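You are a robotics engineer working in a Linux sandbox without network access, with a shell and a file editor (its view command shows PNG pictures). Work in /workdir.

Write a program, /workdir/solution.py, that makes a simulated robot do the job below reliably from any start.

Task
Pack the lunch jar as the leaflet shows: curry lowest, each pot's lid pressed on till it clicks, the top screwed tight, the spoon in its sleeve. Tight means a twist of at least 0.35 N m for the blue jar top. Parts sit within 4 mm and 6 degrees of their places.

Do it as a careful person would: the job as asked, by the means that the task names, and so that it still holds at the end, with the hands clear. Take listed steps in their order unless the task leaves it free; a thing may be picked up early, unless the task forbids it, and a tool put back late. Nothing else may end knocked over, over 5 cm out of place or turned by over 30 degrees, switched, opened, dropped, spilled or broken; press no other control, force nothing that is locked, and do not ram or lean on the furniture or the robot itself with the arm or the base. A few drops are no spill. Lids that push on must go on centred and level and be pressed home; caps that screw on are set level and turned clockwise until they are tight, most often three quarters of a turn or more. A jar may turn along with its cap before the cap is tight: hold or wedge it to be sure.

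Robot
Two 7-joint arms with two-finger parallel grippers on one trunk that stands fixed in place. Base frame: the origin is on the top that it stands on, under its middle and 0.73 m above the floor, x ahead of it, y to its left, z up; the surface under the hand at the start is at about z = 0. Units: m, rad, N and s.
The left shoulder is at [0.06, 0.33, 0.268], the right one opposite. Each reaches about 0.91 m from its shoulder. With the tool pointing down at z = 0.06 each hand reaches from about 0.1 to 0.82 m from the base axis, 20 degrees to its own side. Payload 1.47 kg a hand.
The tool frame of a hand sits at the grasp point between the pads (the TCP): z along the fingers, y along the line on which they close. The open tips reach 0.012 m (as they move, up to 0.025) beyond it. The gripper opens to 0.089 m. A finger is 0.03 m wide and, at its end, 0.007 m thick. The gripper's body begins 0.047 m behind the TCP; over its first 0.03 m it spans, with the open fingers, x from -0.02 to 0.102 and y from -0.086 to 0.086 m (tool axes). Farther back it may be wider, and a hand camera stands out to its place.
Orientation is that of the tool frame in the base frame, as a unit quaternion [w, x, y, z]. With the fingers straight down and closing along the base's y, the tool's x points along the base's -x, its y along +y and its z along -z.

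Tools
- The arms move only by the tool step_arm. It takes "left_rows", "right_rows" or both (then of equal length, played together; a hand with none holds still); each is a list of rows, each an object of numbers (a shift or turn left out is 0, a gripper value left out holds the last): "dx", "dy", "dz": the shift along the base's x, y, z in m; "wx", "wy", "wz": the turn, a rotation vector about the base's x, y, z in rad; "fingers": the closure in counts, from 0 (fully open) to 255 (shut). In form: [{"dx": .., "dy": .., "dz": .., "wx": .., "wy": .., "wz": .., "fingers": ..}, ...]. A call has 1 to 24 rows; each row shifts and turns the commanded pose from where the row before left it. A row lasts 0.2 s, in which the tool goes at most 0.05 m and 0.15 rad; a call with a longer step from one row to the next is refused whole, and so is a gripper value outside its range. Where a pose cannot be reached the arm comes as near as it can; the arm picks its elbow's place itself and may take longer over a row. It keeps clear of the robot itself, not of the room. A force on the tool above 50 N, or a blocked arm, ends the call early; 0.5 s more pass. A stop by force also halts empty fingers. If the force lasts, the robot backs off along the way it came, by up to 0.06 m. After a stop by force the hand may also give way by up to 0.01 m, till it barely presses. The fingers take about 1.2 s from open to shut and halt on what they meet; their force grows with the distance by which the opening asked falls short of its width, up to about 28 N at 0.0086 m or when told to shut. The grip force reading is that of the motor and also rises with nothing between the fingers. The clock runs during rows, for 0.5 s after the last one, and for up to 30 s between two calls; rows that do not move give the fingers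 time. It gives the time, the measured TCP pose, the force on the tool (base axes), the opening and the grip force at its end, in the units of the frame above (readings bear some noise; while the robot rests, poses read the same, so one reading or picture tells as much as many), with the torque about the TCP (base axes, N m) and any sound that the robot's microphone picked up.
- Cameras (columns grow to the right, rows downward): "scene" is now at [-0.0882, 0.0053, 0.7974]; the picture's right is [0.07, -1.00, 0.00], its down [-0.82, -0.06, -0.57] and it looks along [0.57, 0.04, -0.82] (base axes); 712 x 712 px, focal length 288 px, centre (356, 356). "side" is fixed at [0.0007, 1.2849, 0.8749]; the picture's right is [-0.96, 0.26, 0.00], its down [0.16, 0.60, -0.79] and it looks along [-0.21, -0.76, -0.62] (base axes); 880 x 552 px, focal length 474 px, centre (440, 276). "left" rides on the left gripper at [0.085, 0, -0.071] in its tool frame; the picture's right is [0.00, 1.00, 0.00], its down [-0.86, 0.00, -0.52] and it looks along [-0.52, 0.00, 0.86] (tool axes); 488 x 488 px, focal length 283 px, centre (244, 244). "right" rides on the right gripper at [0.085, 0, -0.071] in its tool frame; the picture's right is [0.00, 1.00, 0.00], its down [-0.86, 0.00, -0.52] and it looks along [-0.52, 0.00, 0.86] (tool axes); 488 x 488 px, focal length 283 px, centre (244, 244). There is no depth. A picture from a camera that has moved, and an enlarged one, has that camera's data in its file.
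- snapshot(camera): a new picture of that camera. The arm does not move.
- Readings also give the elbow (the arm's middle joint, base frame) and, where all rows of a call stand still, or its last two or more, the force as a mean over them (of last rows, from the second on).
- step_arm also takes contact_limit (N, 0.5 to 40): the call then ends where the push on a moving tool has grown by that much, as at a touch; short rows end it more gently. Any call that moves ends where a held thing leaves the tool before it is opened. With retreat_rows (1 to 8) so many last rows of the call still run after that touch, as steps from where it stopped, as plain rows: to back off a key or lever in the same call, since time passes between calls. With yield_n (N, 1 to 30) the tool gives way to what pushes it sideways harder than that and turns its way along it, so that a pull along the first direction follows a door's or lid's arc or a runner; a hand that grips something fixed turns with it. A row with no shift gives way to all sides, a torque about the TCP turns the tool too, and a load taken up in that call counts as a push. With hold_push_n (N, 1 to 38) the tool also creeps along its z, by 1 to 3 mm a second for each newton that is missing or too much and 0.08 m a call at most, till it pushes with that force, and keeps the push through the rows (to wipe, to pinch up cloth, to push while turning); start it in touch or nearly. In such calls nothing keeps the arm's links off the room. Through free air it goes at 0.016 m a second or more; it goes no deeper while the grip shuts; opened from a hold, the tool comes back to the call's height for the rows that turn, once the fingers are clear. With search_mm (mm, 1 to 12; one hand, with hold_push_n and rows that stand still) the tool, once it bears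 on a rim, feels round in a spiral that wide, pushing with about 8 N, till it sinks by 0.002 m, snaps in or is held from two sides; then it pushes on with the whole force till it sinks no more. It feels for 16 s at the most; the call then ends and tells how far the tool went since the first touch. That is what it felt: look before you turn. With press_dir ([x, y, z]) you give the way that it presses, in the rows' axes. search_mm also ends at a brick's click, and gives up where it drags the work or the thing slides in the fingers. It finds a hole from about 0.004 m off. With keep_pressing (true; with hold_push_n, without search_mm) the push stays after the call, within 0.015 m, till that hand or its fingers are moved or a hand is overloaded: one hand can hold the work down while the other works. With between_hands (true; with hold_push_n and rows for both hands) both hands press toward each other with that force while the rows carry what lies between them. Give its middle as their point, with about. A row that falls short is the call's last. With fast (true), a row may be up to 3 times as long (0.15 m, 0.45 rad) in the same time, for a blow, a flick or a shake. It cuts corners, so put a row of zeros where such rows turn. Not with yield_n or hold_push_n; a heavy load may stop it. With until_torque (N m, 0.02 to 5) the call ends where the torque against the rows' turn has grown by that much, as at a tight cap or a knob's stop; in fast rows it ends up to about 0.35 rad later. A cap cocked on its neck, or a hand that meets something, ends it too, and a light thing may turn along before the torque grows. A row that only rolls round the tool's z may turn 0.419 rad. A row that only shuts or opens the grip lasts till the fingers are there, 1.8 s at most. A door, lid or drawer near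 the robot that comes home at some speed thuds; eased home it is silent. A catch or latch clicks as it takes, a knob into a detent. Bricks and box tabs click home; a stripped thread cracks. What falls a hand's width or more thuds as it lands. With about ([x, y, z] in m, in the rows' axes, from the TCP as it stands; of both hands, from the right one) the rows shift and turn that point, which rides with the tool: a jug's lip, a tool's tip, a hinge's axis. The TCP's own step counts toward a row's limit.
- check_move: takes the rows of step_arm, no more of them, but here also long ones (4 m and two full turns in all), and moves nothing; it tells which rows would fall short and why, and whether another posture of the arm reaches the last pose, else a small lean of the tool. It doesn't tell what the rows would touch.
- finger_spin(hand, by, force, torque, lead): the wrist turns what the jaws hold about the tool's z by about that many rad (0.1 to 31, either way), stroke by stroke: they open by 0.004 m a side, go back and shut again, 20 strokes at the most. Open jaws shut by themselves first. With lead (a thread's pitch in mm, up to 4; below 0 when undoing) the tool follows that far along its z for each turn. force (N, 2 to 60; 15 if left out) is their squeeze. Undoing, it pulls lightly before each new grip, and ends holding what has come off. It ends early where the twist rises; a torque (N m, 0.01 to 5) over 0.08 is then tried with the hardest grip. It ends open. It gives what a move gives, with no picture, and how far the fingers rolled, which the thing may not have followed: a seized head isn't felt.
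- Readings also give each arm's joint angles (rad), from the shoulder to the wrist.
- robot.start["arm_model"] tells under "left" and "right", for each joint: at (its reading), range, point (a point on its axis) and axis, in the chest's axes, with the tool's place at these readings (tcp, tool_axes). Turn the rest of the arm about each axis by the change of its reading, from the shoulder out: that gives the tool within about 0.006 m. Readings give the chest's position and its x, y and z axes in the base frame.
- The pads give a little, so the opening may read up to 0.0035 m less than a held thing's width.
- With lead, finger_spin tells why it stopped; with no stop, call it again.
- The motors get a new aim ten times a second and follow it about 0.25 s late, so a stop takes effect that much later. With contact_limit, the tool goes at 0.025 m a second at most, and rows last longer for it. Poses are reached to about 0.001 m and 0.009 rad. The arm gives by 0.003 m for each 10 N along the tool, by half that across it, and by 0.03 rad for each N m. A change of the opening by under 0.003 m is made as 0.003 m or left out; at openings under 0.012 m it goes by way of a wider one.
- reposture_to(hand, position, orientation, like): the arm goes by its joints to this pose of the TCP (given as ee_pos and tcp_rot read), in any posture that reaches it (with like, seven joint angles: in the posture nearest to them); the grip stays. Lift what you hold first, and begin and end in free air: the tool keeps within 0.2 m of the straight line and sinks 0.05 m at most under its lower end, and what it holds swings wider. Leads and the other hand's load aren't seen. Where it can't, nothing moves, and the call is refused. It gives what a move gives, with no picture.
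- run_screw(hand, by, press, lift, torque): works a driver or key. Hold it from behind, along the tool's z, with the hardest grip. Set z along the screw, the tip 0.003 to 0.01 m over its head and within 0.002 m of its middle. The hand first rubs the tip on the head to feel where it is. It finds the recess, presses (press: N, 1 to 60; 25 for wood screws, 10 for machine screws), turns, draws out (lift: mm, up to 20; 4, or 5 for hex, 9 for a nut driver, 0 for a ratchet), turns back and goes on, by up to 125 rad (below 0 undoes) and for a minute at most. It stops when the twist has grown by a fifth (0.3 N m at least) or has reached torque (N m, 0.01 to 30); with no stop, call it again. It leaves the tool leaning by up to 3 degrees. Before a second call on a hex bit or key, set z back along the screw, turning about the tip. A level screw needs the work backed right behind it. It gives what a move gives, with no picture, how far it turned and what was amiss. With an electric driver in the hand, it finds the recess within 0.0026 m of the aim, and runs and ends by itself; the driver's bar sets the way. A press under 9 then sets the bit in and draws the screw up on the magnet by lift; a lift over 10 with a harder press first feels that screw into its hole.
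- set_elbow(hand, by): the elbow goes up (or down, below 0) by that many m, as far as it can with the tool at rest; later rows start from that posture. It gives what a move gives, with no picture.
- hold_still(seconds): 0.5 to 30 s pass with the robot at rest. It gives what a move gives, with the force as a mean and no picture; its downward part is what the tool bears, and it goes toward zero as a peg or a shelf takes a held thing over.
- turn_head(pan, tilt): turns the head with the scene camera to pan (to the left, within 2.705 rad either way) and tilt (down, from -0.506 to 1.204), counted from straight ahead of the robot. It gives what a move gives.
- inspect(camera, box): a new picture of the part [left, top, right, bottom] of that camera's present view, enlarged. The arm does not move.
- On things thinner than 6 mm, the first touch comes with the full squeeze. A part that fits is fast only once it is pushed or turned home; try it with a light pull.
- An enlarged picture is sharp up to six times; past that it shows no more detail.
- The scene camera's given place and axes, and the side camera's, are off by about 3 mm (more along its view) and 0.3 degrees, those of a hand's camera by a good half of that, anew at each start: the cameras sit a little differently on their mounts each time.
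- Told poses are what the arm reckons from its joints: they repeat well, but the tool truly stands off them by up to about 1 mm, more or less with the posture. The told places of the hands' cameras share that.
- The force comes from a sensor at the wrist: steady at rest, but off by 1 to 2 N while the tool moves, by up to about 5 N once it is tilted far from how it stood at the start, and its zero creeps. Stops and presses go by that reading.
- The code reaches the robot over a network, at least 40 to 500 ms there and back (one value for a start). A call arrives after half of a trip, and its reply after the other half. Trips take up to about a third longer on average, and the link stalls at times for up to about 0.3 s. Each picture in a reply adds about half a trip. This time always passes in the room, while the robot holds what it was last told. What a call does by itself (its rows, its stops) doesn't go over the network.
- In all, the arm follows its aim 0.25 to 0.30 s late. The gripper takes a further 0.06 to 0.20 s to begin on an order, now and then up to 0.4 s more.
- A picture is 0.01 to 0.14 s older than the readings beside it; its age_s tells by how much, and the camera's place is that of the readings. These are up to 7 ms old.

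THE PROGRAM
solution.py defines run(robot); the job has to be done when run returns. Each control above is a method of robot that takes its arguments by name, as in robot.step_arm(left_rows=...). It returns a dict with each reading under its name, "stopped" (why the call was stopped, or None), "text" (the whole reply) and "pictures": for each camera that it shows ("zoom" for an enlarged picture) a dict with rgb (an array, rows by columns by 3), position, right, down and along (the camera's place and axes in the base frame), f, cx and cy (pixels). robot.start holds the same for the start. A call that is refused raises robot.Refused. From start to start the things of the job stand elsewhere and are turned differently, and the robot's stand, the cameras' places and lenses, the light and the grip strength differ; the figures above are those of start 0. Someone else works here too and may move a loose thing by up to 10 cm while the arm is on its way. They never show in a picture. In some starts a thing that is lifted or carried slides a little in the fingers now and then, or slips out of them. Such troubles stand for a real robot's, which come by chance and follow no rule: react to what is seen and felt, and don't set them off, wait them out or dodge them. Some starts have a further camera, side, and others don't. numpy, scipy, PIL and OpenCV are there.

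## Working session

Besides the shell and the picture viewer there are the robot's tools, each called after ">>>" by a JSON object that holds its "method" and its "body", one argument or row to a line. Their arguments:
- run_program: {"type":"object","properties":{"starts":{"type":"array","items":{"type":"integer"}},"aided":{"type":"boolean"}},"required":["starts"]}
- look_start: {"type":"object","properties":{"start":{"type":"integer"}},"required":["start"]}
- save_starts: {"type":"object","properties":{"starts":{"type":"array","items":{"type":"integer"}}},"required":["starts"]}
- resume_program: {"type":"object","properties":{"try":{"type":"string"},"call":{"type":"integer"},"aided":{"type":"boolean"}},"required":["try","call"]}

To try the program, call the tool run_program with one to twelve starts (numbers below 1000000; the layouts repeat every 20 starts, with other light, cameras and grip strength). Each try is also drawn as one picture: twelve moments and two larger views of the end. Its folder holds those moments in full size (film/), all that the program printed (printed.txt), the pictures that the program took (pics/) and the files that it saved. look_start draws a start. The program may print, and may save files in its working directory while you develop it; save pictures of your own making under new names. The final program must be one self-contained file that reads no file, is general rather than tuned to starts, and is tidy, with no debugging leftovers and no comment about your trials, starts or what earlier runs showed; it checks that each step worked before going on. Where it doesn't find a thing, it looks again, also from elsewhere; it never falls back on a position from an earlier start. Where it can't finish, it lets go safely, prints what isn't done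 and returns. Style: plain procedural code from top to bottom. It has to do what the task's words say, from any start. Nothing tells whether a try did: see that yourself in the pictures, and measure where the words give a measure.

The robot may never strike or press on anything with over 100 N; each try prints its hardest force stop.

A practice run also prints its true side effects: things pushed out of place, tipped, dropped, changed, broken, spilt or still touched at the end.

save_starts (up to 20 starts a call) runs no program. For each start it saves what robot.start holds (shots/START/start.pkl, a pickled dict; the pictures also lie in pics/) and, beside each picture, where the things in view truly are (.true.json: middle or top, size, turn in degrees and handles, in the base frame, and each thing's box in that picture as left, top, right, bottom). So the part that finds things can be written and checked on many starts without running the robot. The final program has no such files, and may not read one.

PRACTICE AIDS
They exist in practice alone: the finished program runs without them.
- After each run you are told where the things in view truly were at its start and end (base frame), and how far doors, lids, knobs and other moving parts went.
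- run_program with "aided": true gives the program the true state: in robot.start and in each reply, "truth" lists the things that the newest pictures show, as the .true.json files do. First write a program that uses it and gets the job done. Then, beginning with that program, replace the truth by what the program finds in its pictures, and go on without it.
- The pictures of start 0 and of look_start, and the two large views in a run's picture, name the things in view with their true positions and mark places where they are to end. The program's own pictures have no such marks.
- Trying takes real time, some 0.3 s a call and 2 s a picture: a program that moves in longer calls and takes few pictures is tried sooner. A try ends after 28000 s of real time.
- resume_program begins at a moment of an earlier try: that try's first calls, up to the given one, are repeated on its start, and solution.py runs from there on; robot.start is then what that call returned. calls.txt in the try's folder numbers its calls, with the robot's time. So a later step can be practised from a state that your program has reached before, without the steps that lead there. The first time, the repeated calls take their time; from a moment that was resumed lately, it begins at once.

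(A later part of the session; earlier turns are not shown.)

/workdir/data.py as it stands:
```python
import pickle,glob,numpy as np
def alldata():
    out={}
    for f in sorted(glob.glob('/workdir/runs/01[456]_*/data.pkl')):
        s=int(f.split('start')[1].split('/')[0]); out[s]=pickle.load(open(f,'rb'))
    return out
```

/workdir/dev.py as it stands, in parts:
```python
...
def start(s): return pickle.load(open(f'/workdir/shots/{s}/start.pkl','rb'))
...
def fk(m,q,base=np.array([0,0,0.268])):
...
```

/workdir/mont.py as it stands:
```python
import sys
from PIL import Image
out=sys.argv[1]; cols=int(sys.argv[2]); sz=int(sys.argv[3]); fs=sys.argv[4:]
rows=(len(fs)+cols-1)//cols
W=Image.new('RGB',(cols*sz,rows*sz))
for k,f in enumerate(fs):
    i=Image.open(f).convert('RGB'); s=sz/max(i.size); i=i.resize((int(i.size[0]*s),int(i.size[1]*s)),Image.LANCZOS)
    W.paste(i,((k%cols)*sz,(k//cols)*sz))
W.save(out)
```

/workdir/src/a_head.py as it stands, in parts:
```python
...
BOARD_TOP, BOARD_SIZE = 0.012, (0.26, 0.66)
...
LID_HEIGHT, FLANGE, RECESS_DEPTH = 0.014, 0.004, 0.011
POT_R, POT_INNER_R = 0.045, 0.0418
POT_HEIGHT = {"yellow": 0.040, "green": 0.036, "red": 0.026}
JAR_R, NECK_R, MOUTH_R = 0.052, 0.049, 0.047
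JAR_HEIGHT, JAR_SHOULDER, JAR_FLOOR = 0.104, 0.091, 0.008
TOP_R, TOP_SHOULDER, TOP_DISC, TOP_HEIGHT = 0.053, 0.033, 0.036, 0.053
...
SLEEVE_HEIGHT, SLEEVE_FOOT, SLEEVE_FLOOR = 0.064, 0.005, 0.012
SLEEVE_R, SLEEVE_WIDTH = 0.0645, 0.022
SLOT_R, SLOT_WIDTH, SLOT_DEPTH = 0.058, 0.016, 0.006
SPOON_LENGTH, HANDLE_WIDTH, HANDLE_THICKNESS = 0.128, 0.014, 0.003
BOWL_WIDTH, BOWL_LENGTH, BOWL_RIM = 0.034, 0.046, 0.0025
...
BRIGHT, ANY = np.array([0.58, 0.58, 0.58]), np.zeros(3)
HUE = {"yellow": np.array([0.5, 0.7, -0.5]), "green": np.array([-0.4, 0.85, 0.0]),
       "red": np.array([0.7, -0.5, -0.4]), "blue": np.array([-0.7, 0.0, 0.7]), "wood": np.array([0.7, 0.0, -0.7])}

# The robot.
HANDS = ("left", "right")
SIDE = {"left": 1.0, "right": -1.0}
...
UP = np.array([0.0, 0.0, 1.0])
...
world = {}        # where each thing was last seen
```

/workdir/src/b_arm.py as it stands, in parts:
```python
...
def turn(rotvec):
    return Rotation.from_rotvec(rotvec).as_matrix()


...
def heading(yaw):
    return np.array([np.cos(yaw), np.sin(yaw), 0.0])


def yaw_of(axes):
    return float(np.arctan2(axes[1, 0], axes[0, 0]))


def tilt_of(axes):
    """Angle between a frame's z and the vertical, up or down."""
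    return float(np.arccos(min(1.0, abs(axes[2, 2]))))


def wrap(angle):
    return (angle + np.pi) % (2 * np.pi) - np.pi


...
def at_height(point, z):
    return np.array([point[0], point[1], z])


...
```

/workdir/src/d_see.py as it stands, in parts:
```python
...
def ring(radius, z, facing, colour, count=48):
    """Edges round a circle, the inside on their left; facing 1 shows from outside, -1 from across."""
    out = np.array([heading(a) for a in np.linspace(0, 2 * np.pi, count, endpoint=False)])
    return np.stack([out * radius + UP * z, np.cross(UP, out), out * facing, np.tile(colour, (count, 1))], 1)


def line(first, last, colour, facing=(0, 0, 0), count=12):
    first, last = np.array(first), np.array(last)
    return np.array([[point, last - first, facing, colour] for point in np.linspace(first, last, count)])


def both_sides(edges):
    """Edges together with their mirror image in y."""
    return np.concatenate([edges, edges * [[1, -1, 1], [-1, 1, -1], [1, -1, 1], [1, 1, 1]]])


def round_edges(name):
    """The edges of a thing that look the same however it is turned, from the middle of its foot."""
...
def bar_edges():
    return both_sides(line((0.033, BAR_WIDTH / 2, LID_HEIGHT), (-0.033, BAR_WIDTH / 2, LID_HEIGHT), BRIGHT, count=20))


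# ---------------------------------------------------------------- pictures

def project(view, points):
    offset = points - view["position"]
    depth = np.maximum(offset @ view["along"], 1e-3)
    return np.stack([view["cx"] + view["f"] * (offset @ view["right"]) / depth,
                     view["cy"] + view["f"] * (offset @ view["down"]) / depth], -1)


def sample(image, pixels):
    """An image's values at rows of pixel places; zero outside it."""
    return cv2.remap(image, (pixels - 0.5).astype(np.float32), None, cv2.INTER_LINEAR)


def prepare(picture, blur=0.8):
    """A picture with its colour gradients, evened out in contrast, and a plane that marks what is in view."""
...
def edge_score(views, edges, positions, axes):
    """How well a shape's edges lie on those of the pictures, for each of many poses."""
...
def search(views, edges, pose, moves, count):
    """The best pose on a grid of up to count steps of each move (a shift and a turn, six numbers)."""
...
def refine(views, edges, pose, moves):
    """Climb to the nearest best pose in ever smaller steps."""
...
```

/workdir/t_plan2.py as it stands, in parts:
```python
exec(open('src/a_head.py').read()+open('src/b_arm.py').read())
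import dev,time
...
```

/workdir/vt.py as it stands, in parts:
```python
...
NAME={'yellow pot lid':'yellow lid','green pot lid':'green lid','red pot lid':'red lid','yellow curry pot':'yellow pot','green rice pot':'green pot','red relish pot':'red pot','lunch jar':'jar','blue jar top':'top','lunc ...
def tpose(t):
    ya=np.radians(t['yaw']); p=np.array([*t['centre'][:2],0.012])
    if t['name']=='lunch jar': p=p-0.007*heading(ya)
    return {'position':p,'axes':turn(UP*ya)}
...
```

```bash
cd /workdir && for r in 006 007 008 009 010 011; do echo $r $(ls runs/${r}_start0/pics/*.png | xargs -n1 basename | tr '\n' ' '); done; cat runs/010_start0/pics/$(ls runs/010_start0/pics | grep json | sed -n 6p); grep -n "snapshot\|inspect" runs/011_start0/calls.txt | head -20
```

```text
006 000_left.png 000_right.png 000_scene.png 000_side.png 007_left.png 013_left.png 016_left.png 018_left.png 020_scene.png 024_scene.png 027_left.png 030_left.png 033_scene.png 034_left.png 037_left.png 042_left.png 048_left.png 051_left.png 053_left.png 055_scene.png 059_scene.png 062_left.png 065_left.png 068_scene.png 069_left.png 072_left.png 079_right.png 085_right.png 087_right.png 089_right.png 092_scene.png 095_scene.png 098_right.png 100_right.png 103_scene.png 104_right.png 107_right.png
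007 000_left.png 000_right.png 000_scene.png 000_side.png 019_scene.png 021_scene.png 023_scene.png 034_scene.png 036_scene.png 038_left.png 055_scene.png 057_scene.png 068_scene.png 070_scene.png 072_left.png 090_scene.png 093_scene.png 103_scene.png 105_scene.png 107_right.png 113_right.png 119_right.png 122_right.png 124_scene.png 125_right.png
008 000_left.png 000_right.png 000_scene.png 000_side.png 016_scene.png 027_scene.png 030_left.png 044_scene.png 056_scene.png 059_left.png 074_scene.png 085_scene.png 088_right.png 099_right.png 102_scene.png 104_scene.png 106_scene.png 108_scene.png 110_scene.png 112_scene.png 114_scene.png 116_scene.png 118_scene.png 120_scene.png 122_scene.png 124_scene.png 126_scene.png 128_scene.png
009 134_scene.png 140_scene.png 142_scene.png 144_scene.png 146_scene.png 148_scene.png 150_scene.png 152_scene.png 154_scene.png 156_scene.png 158_scene.png 160_scene.png 162_scene.png 164_scene.png 166_scene.png 168_scene.png 170_scene.png 172_scene.png 174_scene.png 176_scene.png 178_scene.png 180_scene.png 182_scene.png 184_scene.png 186_scene.png
010 191_scene.png 196_scene.png 198_scene.png 200_scene.png 202_scene.png 204_scene.png 206_scene.png 208_scene.png 210_scene.png 212_scene.png 214_scene.png 216_scene.png 218_scene.png 220_scene.png 222_scene.png 224_scene.png
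011 232_right.png 237_right.png 240_right.png 242_scene.png 243_right.png 245_scene.png 246_right.png 249_scene.png 250_right.png 251_zoom.png 253_scene.png 254_right.png 257_scene.png 258_right.png
{"position": [-0.0882, 0.0053, 0.7974], "right": [0.0743, -0.9972, 0.0], "down": [-0.8182, -0.0609, -0.5717], "along": [0.5701, 0.0425, -0.8205], "f": 287.5, "cx": 356.0, "cy": 356.0, "age_s": 0.031}13:13 21.0 s snapshot
22:22 35.8 s snapshot
25:25 38.9 s snapshot
36:36 54.7 s snapshot
45:45 71.5 s snapshot
48:48 75.0 s snapshot
60:60 94.0 s snapshot
69:69 108.8 s snapshot
72:72 111.8 s snapshot
81:81 126.9 s snapshot
83:83 129.9 s snapshot
85:85 132.0 s snapshot
87:87 134.1 s snapshot
89:89 136.1 s snapshot
91:91 138.2 s snapshot
93:93 140.2 s snapshot
95:95 142.4 s snapshot
97:97 144.5 s snapshot
99:99 146.6 s snapshot
101:101 148.7 s snapshot
```

```bash
cd /workdir && python mont.py pics/m.png 4 440 runs/006_start0/pics/{016,018,037,042}_left.png runs/006_start0/pics/{085,100}_right.png runs/011_start0/pics/{240_right,251_zoom}.png
```

```text
(no output)
```

View /workdir/pics/m.png

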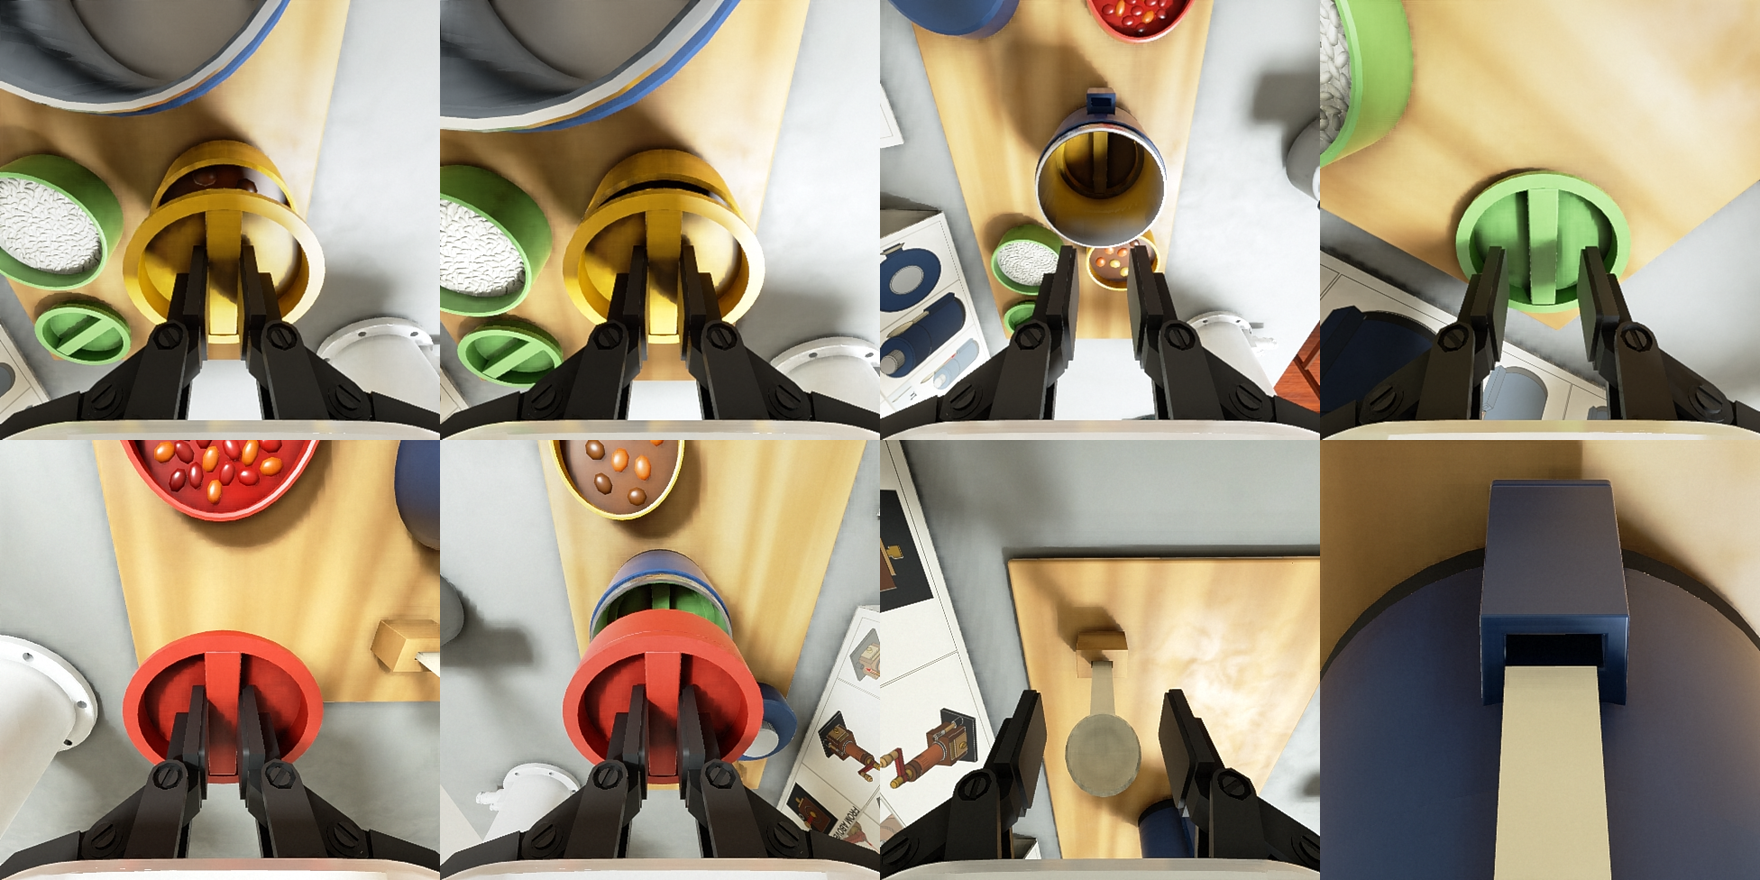

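```bash
cd /workdir && python - <<'EOF'
s=open('src/d_see.py').read()
s=s.replace('''

# ---------------------------------------------------------------- pictures
''','''

def sleeve_edges():
    """The sleeve's mouth and outer wall, from the middle of the jar's foot, with x toward the sleeve."""
    near, far, half, top = SLOT_R + SLOT_DEPTH / 2, SLOT_R - SLOT_DEPTH / 2, SLOT_WIDTH / 2, SLEEVE_HEIGHT
    side, outward = SLEEVE_WIDTH / 2, (1, 0, 0.2)
    return both_sides(np.concatenate([
        line((near, 0, top), (near, half, top), -BRIGHT, outward, 5),
        line((near, half, top), (far, half, top), -BRIGHT, outward, 5),
        line((far, half, top), (far, 0, top), -BRIGHT, outward, 5),
        line((SLEEVE_R, side, top), (JAR_R, side, top), ANY, outward, 5),
        line((SLEEVE_R, 0, top), (SLEEVE_R, side, top), ANY, outward, 5),
        line((SLEEVE_R, side, SLEEVE_FOOT), (SLEEVE_R, side, top), ANY, outward, 10),
        line((SLEEVE_R, 0, SLEEVE_FOOT), (SLEEVE_R, side, SLEEVE_FOOT), HUE["blue"], outward, 5)]))


def spoon_edges(lowest):
    """The spoon from lowest up, from the middle of the handle's end, with x to the bowl's flat side."""
    front, half, middle = HANDLE_THICKNESS / 2, HANDLE_WIDTH / 2, SPOON_LENGTH - BOWL_LENGTH / 2
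    bowl = [[(BOWL_RIM, BOWL_WIDTH / 2 * np.sin(a), middle - BOWL_LENGTH / 2 * np.cos(a)),
             (0, BOWL_WIDTH * np.cos(a), BOWL_LENGTH * np.sin(a)), ANY, ANY] for a in np.linspace(0.6, 2.2, 16)]
    handle = line((front, half, lowest), (front, half, SPOON_LENGTH - BOWL_LENGTH), ANY, count=16)
    return both_sides(np.concatenate([bowl, handle, line((front, 0, lowest), (front, half, lowest), ANY, count=6)]))


def board_edges():
    x, y = np.array(BOARD_SIZE) / 2
    corners = [(x, -y, BOARD_TOP), (x, y, BOARD_TOP), (-x, y, BOARD_TOP), (-x, -y, BOARD_TOP)]
    return np.concatenate([line(corners[k - 1], corners[k], HUE["wood"], count=30) for k in range(4)])


# ---------------------------------------------------------------- pictures
''')
s+='''

def colour_mask(view, colour):
    hue, saturation, value = np.moveaxis(cv2.cvtColor(view["rgb"] / 255, cv2.COLOR_RGB2HSV), -1, 0)
    middle, spread, least, most = COLOUR_RANGE[colour]
    inside = (np.abs((hue - middle + 180) % 360 - 180) < spread) & (saturation > least) & (saturation <= most)
    return (inside & (value > 0.08)).astype(np.float32) * view["seen"]


def level_grid(low, high, z, spacing):
    x, y = np.meshgrid(np.arange(low[0], high[0], spacing), np.arange(low[1], high[1], spacing))
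    return np.stack([x, y, np.full_like(x, z)], -1)


def find_board(view):
    """The board as the rectangle round the largest patch of wood on the table."""
    grid = level_grid(*TABLE, BOARD_TOP, 0.003)
    wood = (sample(colour_mask(view, "wood"), project(view, grid)) > 0.5).astype(np.uint8)
    wood = cv2.morphologyEx(wood, cv2.MORPH_OPEN, np.ones((3, 3), np.uint8))
    count, labels, stats, _ = cv2.connectedComponentsWithStats(cv2.dilate(wood, np.ones((7, 7), np.uint8)))
    if count < 2:
        return None
    patch = grid[(labels == 1 + np.argmax(stats[1:, cv2.CC_STAT_AREA])) & (wood > 0)]
    middle, _, degrees = cv2.minAreaRect(patch[:, :2].astype(np.float32))
    pose = {"position": at_height(middle, 0.0), "axes": turn(UP * np.radians((degrees + 45) % 90 - 45))}
    pose = search([view], board_edges(), pose, [0.003 * X, 0.004 * Y, 0.015 * YAW], 9)
    return refine([view], board_edges(), pose, [0.002 * X, 0.002 * Y, 0.01 * YAW])


def find_round(view, name, z, taken):
    """The best place on the table for a round thing with its foot at z, away from the taken places."""
    colour, _, kind = name.rpartition(" ")
    radius, height = {"lid": (0.041, LID_HEIGHT), "pot": (POT_R - 0.002, POT_HEIGHT.get(colour)),
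                      "top": (0.043, TOP_DISC), "jar": (JAR_R, JAR_HEIGHT / 2)}[kind]
    places = level_grid(TABLE[0], (world["board"]["back"], TABLE[1][1]), z, 0.003)
    mask = cv2.blur(colour_mask(view, colour or "blue"), (3, 3))
    match = sum(sample(mask, project(view, places + point)) for point in ring(radius, height, 0, ANY, 16)[:, 0])
    for place in taken:
        match[np.linalg.norm(places[..., :2] - place[:2], axis=-1) < 0.06] = 0
    likely = np.argsort(-match.ravel())[:2500]
    places, match = places.reshape(-1, 3)[likely], match.ravel()[likely] / 16
    scores = edge_score([view], round_edges(name), places, np.eye(3)) * np.minimum(1, match / 0.2)
    found = []
    for _ in range(3):
        pose = {"position": places[np.argmax(scores)], "axes": np.eye(3)}
        scores[np.linalg.norm(places - pose["position"], axis=1) < 0.03] = -1
        found.append(fit_round([view], name, pose, 0.003, lean=kind == "lid"))
    return max(found, key=lambda pose: pose["score"])


def fit_round(views, name, guess, reach, lean=False, depth=False):
    """Fit a round thing within reach of a guess; with lean its tilt is free, with depth its distance."""
    edges = round_edges(name)
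    starts = [guess]
    if lean:
        starts += [{**guess, "axes": turn(0.22 * heading(a))} for a in np.arange(6) * np.pi / 3]
    pose = max((search(views, edges, start, [0.0015 * X, 0.0015 * Y], round(reach / 0.0015)) for start in starts),
               key=lambda pose: pose["score"])
    moves = [0.001 * X, 0.001 * Y]
    if depth:
        sight = pose["position"] - views[0]["position"]
        moves.append(0.002 * np.append(sight / np.linalg.norm(sight), ANY))
    if lean:
        moves += [0.04 * ROLL, 0.04 * PITCH]
    pose = refine(views, edges, pose, moves)
    if name.endswith("lid"):
        spin = np.append(ANY, pose["axes"][:, 2])
        pose = search(views, bar_edges(), pose, [0.03 * spin], 53)
        bar = refine(views, bar_edges(), pose, [0.015 * spin])
        pose = refine(views, np.concatenate([edges, bar_edges()]), bar, moves[:2] + [0.01 * spin])
        pose["bar"] = bar["score"]
    return pose
'''
open('src/d_see.py','w').write(s)
s=open('src/a_head.py').read()
s=s.replace("\n# The robot.",'''COLOUR_RANGE = {   # hue in degrees with its spread, least and most saturation
    "yellow": (47, 13, 0.72, 1.0), "green": (105, 42, 0.25, 1.0), "red": (0, 16, 0.45, 1.0),
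    "blue": (222, 30, 0.25, 1.0), "wood": (33, 13, 0.33, 0.8)}
TABLE = ((0.08, -0.56), (0.62, 0.62))   # the part of the table that is searched

# The robot.''')
s=s.replace("FLIP =","X, Y, Z, ROLL, PITCH, YAW = np.eye(6)\nFLIP =")
open('src/a_head.py','w').write(s)
EOF
cat > t3.py <<'EOF'
from vt import *
import collections
A=alldata(); res=collections.defaultdict(list); INV={v:k for k,v in NAME.items()}
for s,D in A.items():
    d=D[1]; T=D[-1]['truth']; t0=time.time(); v=prepare(d['pic'],1.0)
    b=find_board(v); tb=T['beech board']
    res['board'].append(np.r_[(b['position'][:2]-tb['centre'][:2])*1000,np.degrees(yaw_of(b['axes']))-90-tb['yaw'],b['score']])
    world['board']={**b,'back':b['position'][0]+0.16}; taken=[]
    for n in ('jar','top','yellow lid','green lid','red lid','yellow pot','green pot','red pot'):
        p=find_round(v,n,0.012,taken); taken.append(p['position']); t=T[INV[n]]; tp=tpose(t)
        e=(p['position']-tp['position'])[:2]*1000; ye=np.degrees(wrap(2*(yaw_of(p['axes'])-yaw_of(tp['axes'])))/2) if 'lid' in n else 0
        res[n].append(np.r_[e,ye,p['score'],p.get('bar',0),np.degrees(tilt_of(p['axes']))-t['tilt']])
        if np.abs(e).max()>8 or abs(ye)>5: print(s,n,res[n][-1].round(2))
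print(time.time()-t0)
for n in res: print(n,'min',np.min(res[n],0).round(2),'med',np.median(res[n],0).round(2),'max',np.max(res[n],0).round(2))
EOF
python t3.py
```

```text
9 yellow lid [  48.25 -179.75  -58.97    0.48    0.19    5.73]
9 yellow pot [-45.85 167.85   0.     0.25   0.     0.  ]
102 green lid [-8.25 -1.75 -0.37  0.96  1.15  0.8 ]
102 green pot [-8.15 -0.5   0.    0.59  0.    0.  ]
113 top [-8.75  6.9   0.    1.09  0.    0.  ]
113 green lid [-8.85  4.95  0.54  0.99  1.26  1.79]
113 green pot [-9.    5.4   0.    0.58  0.    0.  ]
114 yellow lid [145.15 -61.05 -26.14   0.97   1.23   1.65]
114 green lid [  67.6  -122.45   23.22    0.41    0.21    5.94]
114 green pot [-77.4  -36.35   0.     0.13   0.     0.  ]
119 top [-8.9   3.25  0.    0.97  0.    0.  ]
119 green pot [-8.35  1.5   0.    0.67  0.    0.  ]
129 yellow lid [  41.8  -182.9   -59.58    0.49    0.2     6.81]
129 yellow pot [-52.   165.5    0.     0.25   0.     0.  ]
1.4257726669311523
board min [-8.17 -4.6  -0.85  0.46] med [-1.98 -0.94  0.    0.62] max [4.14 6.7  0.62 0.81]
jar min [-6.55 -2.95  0.    0.7   0.    0.  ] med [0.58 0.32 0.   0.75 0.   0.  ] max [6.34 5.75 0.   0.82 0.   0.  ]
top min [-8.9  -3.35  0.    0.94  0.    0.  ] med [-1.25  0.88  0.    1.09  0.    0.  ] max [5.15 6.9  0.   1.15 0.   0.  ]
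yellow lid min [  -7.95 -182.9   -59.58    0.48    0.19   -2.73] med [-0.77 -0.62 -0.18  1.04  1.35  1.1 ] max [145.15   5.     1.45   1.16   1.48   6.81]
green lid min [  -8.85 -122.45   -0.96    0.41    0.21    0.  ] med [-1.22 -0.32  0.1   0.99  1.29  0.81] max [67.6   4.95 23.22  1.08  1.43  5.94]
red lid min [-7.4  -5.1  -1.05  0.95  1.22 -1.6 ] med [-1.32  1.33 -0.    1.04  1.43  1.11] max [5.65 7.1  1.18 1.12 1.55 1.9 ]
yellow pot min [-52.    -3.     0.     0.25   0.     0.  ] med [-1.32  0.18  0.    0.83  0.    0.  ] max [  4.4  167.85   0.     0.9    0.     0.  ]
green pot min [-77.4  -36.35   0.     0.13   0.     0.  ] med [-1.32  0.05  0.    0.67  0.    0.  ] max [4.1  5.4  0.   0.81 0.   0.  ]
red pot min [-7.75 -3.6   0.    0.8   0.    0.  ] med [-1.37  0.63  0.    0.87  0.    0.  ] max [4.5 7.  0.  0.9 0.  0. ]
```

```bash
cd /workdir && python - <<'EOF'
from dev import *
st=start(0)
print([k for k in st if k!='pictures'])
m=st['arm_model']['left']; print(m['range'])
tcp,R,pts,axs=fk(m,m['at']); print(axs[6],R[:,2])
EOF
sed -n 1,400p runs/011_start0/printed.txt | cut -c1-420 | tail -32; grep -h -i "snap\|left the tool" runs/008_start0/printed.txt | cut -c1-700 | head -5
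```

```text
['stopped', 'text', 'time_s', 'left_ee_pos', 'left_tcp_rot', 'left_wrist_force', 'left_torque', 'left_gripper_width', 'left_grasp_force', 'left_joint angles', 'left_elbow', 'right_ee_pos', 'right_tcp_rot', 'right_wrist_force', 'right_torque', 'right_gripper_width', 'right_grasp_force', 'right_joint angles', 'right_elbow', 'chest position', 'chest axes', 'head pan, tilt', 'arm_model']
[[-3.05433, 3.05433], [-2.02458, 2.05949], [-3.05433, 3.05433], [-0.05236, 3.15905], [-3.05433, 3.05433], [-1.65806, 3.10669], [-3.05433, 3.05433]]
[ 0.0003 -0.0006  1.    ] [-0.0003  0.0006 -1.    ]
[1.286, -0.276, -0.251, 2.334, -0.079, 1.075, 0.935] [0.001, 0.997, 0.072, 0.001]
-2.9974076750704852
[0.565, -0.593, -0.33, 2.513, -0.195, 1.211, 1.936] [-0.0341, -0.41, 0.539]
down 252.0 [0.3651, -0.2761, 0.125] F [-0.2, 0.0, 0.5] T [0.0, -0.02, 0.0] w 0.0556 0.0 []
grip 254.3 [0.3652, -0.276, 0.1252] F [-0.2, -0.2, 0.7] T [0.04, -0.02, 0.01] w 0.0336 27.8 []
    [('h spoon', [0.365, -0.265, 0.076], -90.0, 0)]
lift 256.7 [0.3649, -0.2761, 0.2153] F [0.1, 0.2, -0.1] T [-0.02, 0.02, -0.01] w 0.0336 28.0 []
    [('h spoon', [0.365, -0.265, 0.166], -90.0, 0)]
over 262.4 [0.2639, -0.0687, 0.1925] F [-0.2, -0.1, 0.2] T [0.02, -0.02, 0.0] w 0.0336 27.4 []
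    [('h spoon', [0.265, -0.057, 0.143], -92.0, 0)]
in 265.3 [0.2645, -0.0688, 0.1906] F [-0.1, 0.0, 0.2] T [0.02, -0.01, 0.0] w 0.0336 28.0 ["stopped in row 1 (right hand): the force on the tool changed by as much as was asked; the commanded pose now lies on the row's line, as far along as the tool got"]
    [('h spoon', [0.265, -0.058, 0.142], -92.0, 1)]
open 267.9 [0.2636, -0.069, 0.1909] F [-0.3, 0.2, 0.0] T [-0.02, -0.04, 0.0] w 0.0496 0.2 []
    [('nch jar', [0.266, -0.007, 0.064], -92.0, 0), ('h spoon', [0.264, -0.059, 0.088], -92.0, 2)]
press 24.3 [0.2361, 0.1244, 0.0683] F [-0.5, 0.4, 22.9] T [0.18, 0.02, -0.02] w 0.0225 5.5 ['heard: snap']
press 57.9 [0.3556, 0.1325, 0.0637] F [-0.2, 1.1, 24.1] T [0.07, 0.06, 0.03] w 0.0288 6.7 ['heard: snap']
ease 59.5 [0.354, 0.1348, 0.065] F [0.3, 0.3, 0.5] T [0.01, 0.08, 0.01] w 0.0279 0.1 ['stopped in row 1 (left hand): the held thing left the tool; the commanded pose is now the measured one']
press 97.1 [0.2364, -0.144, 0.0548] F [-0.9, -4.7, 26.2] T [-0.08, 0.04, 0.01] w 0.0239 9.4 ['heard: snap']
```

```bash
cd /workdir && cat lib0.py | head -70; ls runs/008_start0 runs/010_start0; tail -20 runs/010_start0/printed.txt | cut -c1-300
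```

```text
import numpy as np, cv2
from scipy.spatial.transform import Rotation as Rot
from PIL import Image
DOWN=np.array([[-1.,0,0],[0,1,0],[0,0,-1]])
S={}
def note(r):
    S.update({k:v for k,v in r.items() if k!='pictures'}); return r
def pose(h):
    q=S[h+'_tcp_rot']; return np.array(S[h+'_ee_pos']), Rot.from_quat([q[1],q[2],q[3],q[0]]).as_matrix()
def down(yaw=0,pitch=0):
    return Rot.from_euler('z',yaw).as_matrix()@Rot.from_euler('y',pitch).as_matrix()@DOWN
def rows_to(h,p,R,step=0.045,n=None,fingers=None):
    p0,R0=pose(h); d=np.array(p)-p0; w=Rot.from_matrix(R@R0.T).as_rotvec() if R is not None else np.zeros(3)
    n=n or max(1,int(np.ceil(max(np.linalg.norm(d)/step,np.linalg.norm(w)/0.14))))
    rows=[dict(dx=d[0]/n,dy=d[1]/n,dz=d[2]/n,wx=w[0]/n,wy=w[1]/n,wz=w[2]/n) for _ in range(n)]
    if fingers is not None: rows[0]['fingers']=fingers
    return rows
def go(robot,h,p,R=None,step=0.045,fingers=None,**kw):
    rows=rows_to(h,p,R,step,fingers=fingers)
    for i in range(0,len(rows),24):
        r=note(robot.step_arm(**{h+'_rows':rows[i:i+24]},**kw))
        if r['stopped']: print('STOP',r['stopped']); break
    return r
def save(r,name):
    import json
    for c,p in r['pictures'].items():
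        Image.fromarray(p['rgb']).save(f'{name}_{c}.png')
        json.dump({k:(v.tolist() if hasattr(v,'tolist') else v) for k,v in p.items() if k!='rgb'},open(f'{name}_{c}.json','w'))
def proj(p,X):
    d=np.array(X)-p['position']; z=d@p['along']; return np.array([p['cx']+p['f']*(d@p['right'])/z,p['cy']+p['f']*(d@p['down'])/z])
def zoom(robot,cam,pic,X,half):
    c=proj(pic,X); H,W=pic['rgb'].shape[:2]
    b=[int(max(0,c[0]-half)),int(max(0,c[1]-half)),int(min(W,c[0]+half)),int(min(H,c[1]+half))]
    return robot.inspect(camera=cam,box=b)
def rep(h,n):
    extra=[l for l in S['text'].split('\n') if not l.startswith(('left_','right_','chest','head','time_s','left joints','right joints'))]
    print(n,S['time_s'],S[h+'_ee_pos'],'F',S[h+'_wrist_force'],'T',S[h+'_torque'],'w',S[h+'_gripper_width'],S[h+'_grasp_force'],extra)
def grip(robot,h,w):
    return note(robot.step_arm(**{h+'_rows':[dict(fingers=float(np.clip(255*(1-w/0.0888),0,255)))]}))
def tr(robot,*names):
    r=robot.snapshot(camera='scene')
    for t in r['truth']:
        if any(n in t['name'] for n in names): print('   ',t['name'],t['centre'],t['yaw'],t['tilt'],t['foot_top_z'])
def mv(robot,h,d,n=1,**kw):
    return note(robot.step_arm(**{h+'_rows':[dict(dx=d[0]/n,dy=d[1]/n,dz=d[2]/n)]*n},**kw))
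def tr(robot,*names):
    r=robot.snapshot(camera='scene')
    print('   ',[(t['name'][-7:],t['centre'],t['yaw'],t['tilt']) for t in r['truth'] if any(t['name'].endswith(n) for n in names)])
runs/008_start0:
calls.txt
film
film.png
green_out_left.json
green_out_left.png
pics
printed.txt
red_out_right.json
red_out_right.png
solution.py
top_over_right.json
top_over_right.png
yellow_out_left.json
yellow_out_left.png

runs/010_start0:
calls.txt
film
film.png
pics
printed.txt
solution.py
back 209.4 [0.2654, -0.0013, 0.164] F [-0.2, -0.5, 0.3] T [0.09, -0.02, 0.01] w 0.0615 0.1 []
0 [0.2656, -0.0004, 0.1664] [1.6, -2.2, 4.0] [-0.03, 0.01, 0.08] None    [('nch jar', [0.266, -0.008, 0.064], -91.0, 0), ('jar top', [0.266, -0.001, 0.133], -22.0, 0)]
1 [0.2656, -0.0003, 0.1663] [-0.7, -4.0, 7.3] [-0.01, 0.02, 0.08] None    [('nch jar', [0.266, -0.008, 0.064], -91.0, 0), ('jar top', [0.266, -0.001, 0.132], -33.0, 0)]
2 [0.2655, -0.0004, 0.1661] [0.7, -0.9, 5.6] [-0.07, -0.04, 0.06] None    [('nch jar', [0.266, -0.008, 0.064], -91.0, 0), ('jar top', [0.266, -0.001, 0.132], -45.0, 0)]
3 [0.2655, -0.0004, 0.166] [-0.3, 0.3, 3.9] [-0.09, 0.01, 0.08] None    [('nch jar', [0.266, -0.008, 0.064], -91.0, 0), ('jar top', [0.266, -0.001, 0.132], -56.0, 0)]
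4 [0.2652, -0.0005, 0.1658] [-0.7, 0.1, 3.6] [-0.02, 0.01, 0.09] None    [('nch jar', [0.266, -0.008, 0.064], -91.0, 0), ('jar top', [0.266, -0.001, 0.132], -67.0, 0)]
5 [0.2652, -0.0005, 0.1657] [-0.6, 0.4, 3.7] [-0.07, 0.01, 0.08] None    [('nch jar', [0.266, -0.008, 0.064], -91.0, 0), ('jar top', [0.266, -0.001, 0.132], -79.0, 0)]
6 [0.2652, -0.0005, 0.1655] [-0.5, 0.0, 4.2] [-0.03, 0.0, 0.08] None    [('nch jar', [0.266, -0.008, 0.064], -92.0, 0), ('jar top', [0.266, -0.001, 0.132], -90.0, 0)]
7 [0.2651, -0.0005, 0.1654] [-0.5, 0.3, 4.1] [-0.03, 0.05, 0.07] None    [('nch jar', [0.266, -0.008, 0.064], -92.0, 0), ('jar top', [0.266, -0.001, 0.132], -102.0, 0)]
8 [0.2651, -0.0005, 0.1653] [-1.2, -0.6, 6.1] [-0.09, 0.01, 0.08] None    [('nch jar', [0.266, -0.008, 0.064], -92.0, 0), ('jar top', [0.266, -0.001, 0.132], -113.0, 0)]
9 [0.2652, -0.0005, 0.1653] [-1.0, -0.9, 5.7] [-0.06, 0.0, 0.08] None    [('nch jar', [0.266, -0.008, 0.064], -92.0, 0), ('jar top', [0.266, -0.001, 0.131], -125.0, 0)]
10 [0.2652, -0.0005, 0.1651] [-1.0, -0.6, 5.7] [-0.09, 0.02, 0.08] None    [('nch jar', [0.266, -0.007, 0.064], -92.0, 0), ('jar top', [0.266, -0.001, 0.131], -136.0, 0)]
11 [0.2652, -0.0005, 0.165] [-1.2, -0.4, 5.8] [-0.09, 0.01, 0.08] None    [('nch jar', [0.266, -0.007, 0.064], -92.0, 0), ('jar top', [0.266, 0.0, 0.131], -148.0, 0)]
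12 [0.2652, -0.0005, 0.1649] [-1.4, -0.7, 6.1] [-0.06, -0.04, 0.1] None    [('nch jar', [0.266, -0.007, 0.064], -92.0, 0), ('jar top', [0.266, 0.0, 0.131], -159.0, 0)]
13 [0.2652, -0.0004, 0.1648] [-0.8, -0.3, 5.8] [-0.12, -0.01, 0.36] None    [('nch jar', [0.266, -0.007, 0.064], -92.0, 0), ('jar top', [0.266, 0.0, 0.131], -170.0, 0)]
14 [0.2652, -0.0003, 0.1645] [-0.4, -0.6, 6.0] [-0.08, 0.01, 0.65] None    [('nch jar', [0.266, -0.007, 0.064], -92.0, 0), ('jar top', [0.266, 0.0, 0.131], 179.0, 0)]
```

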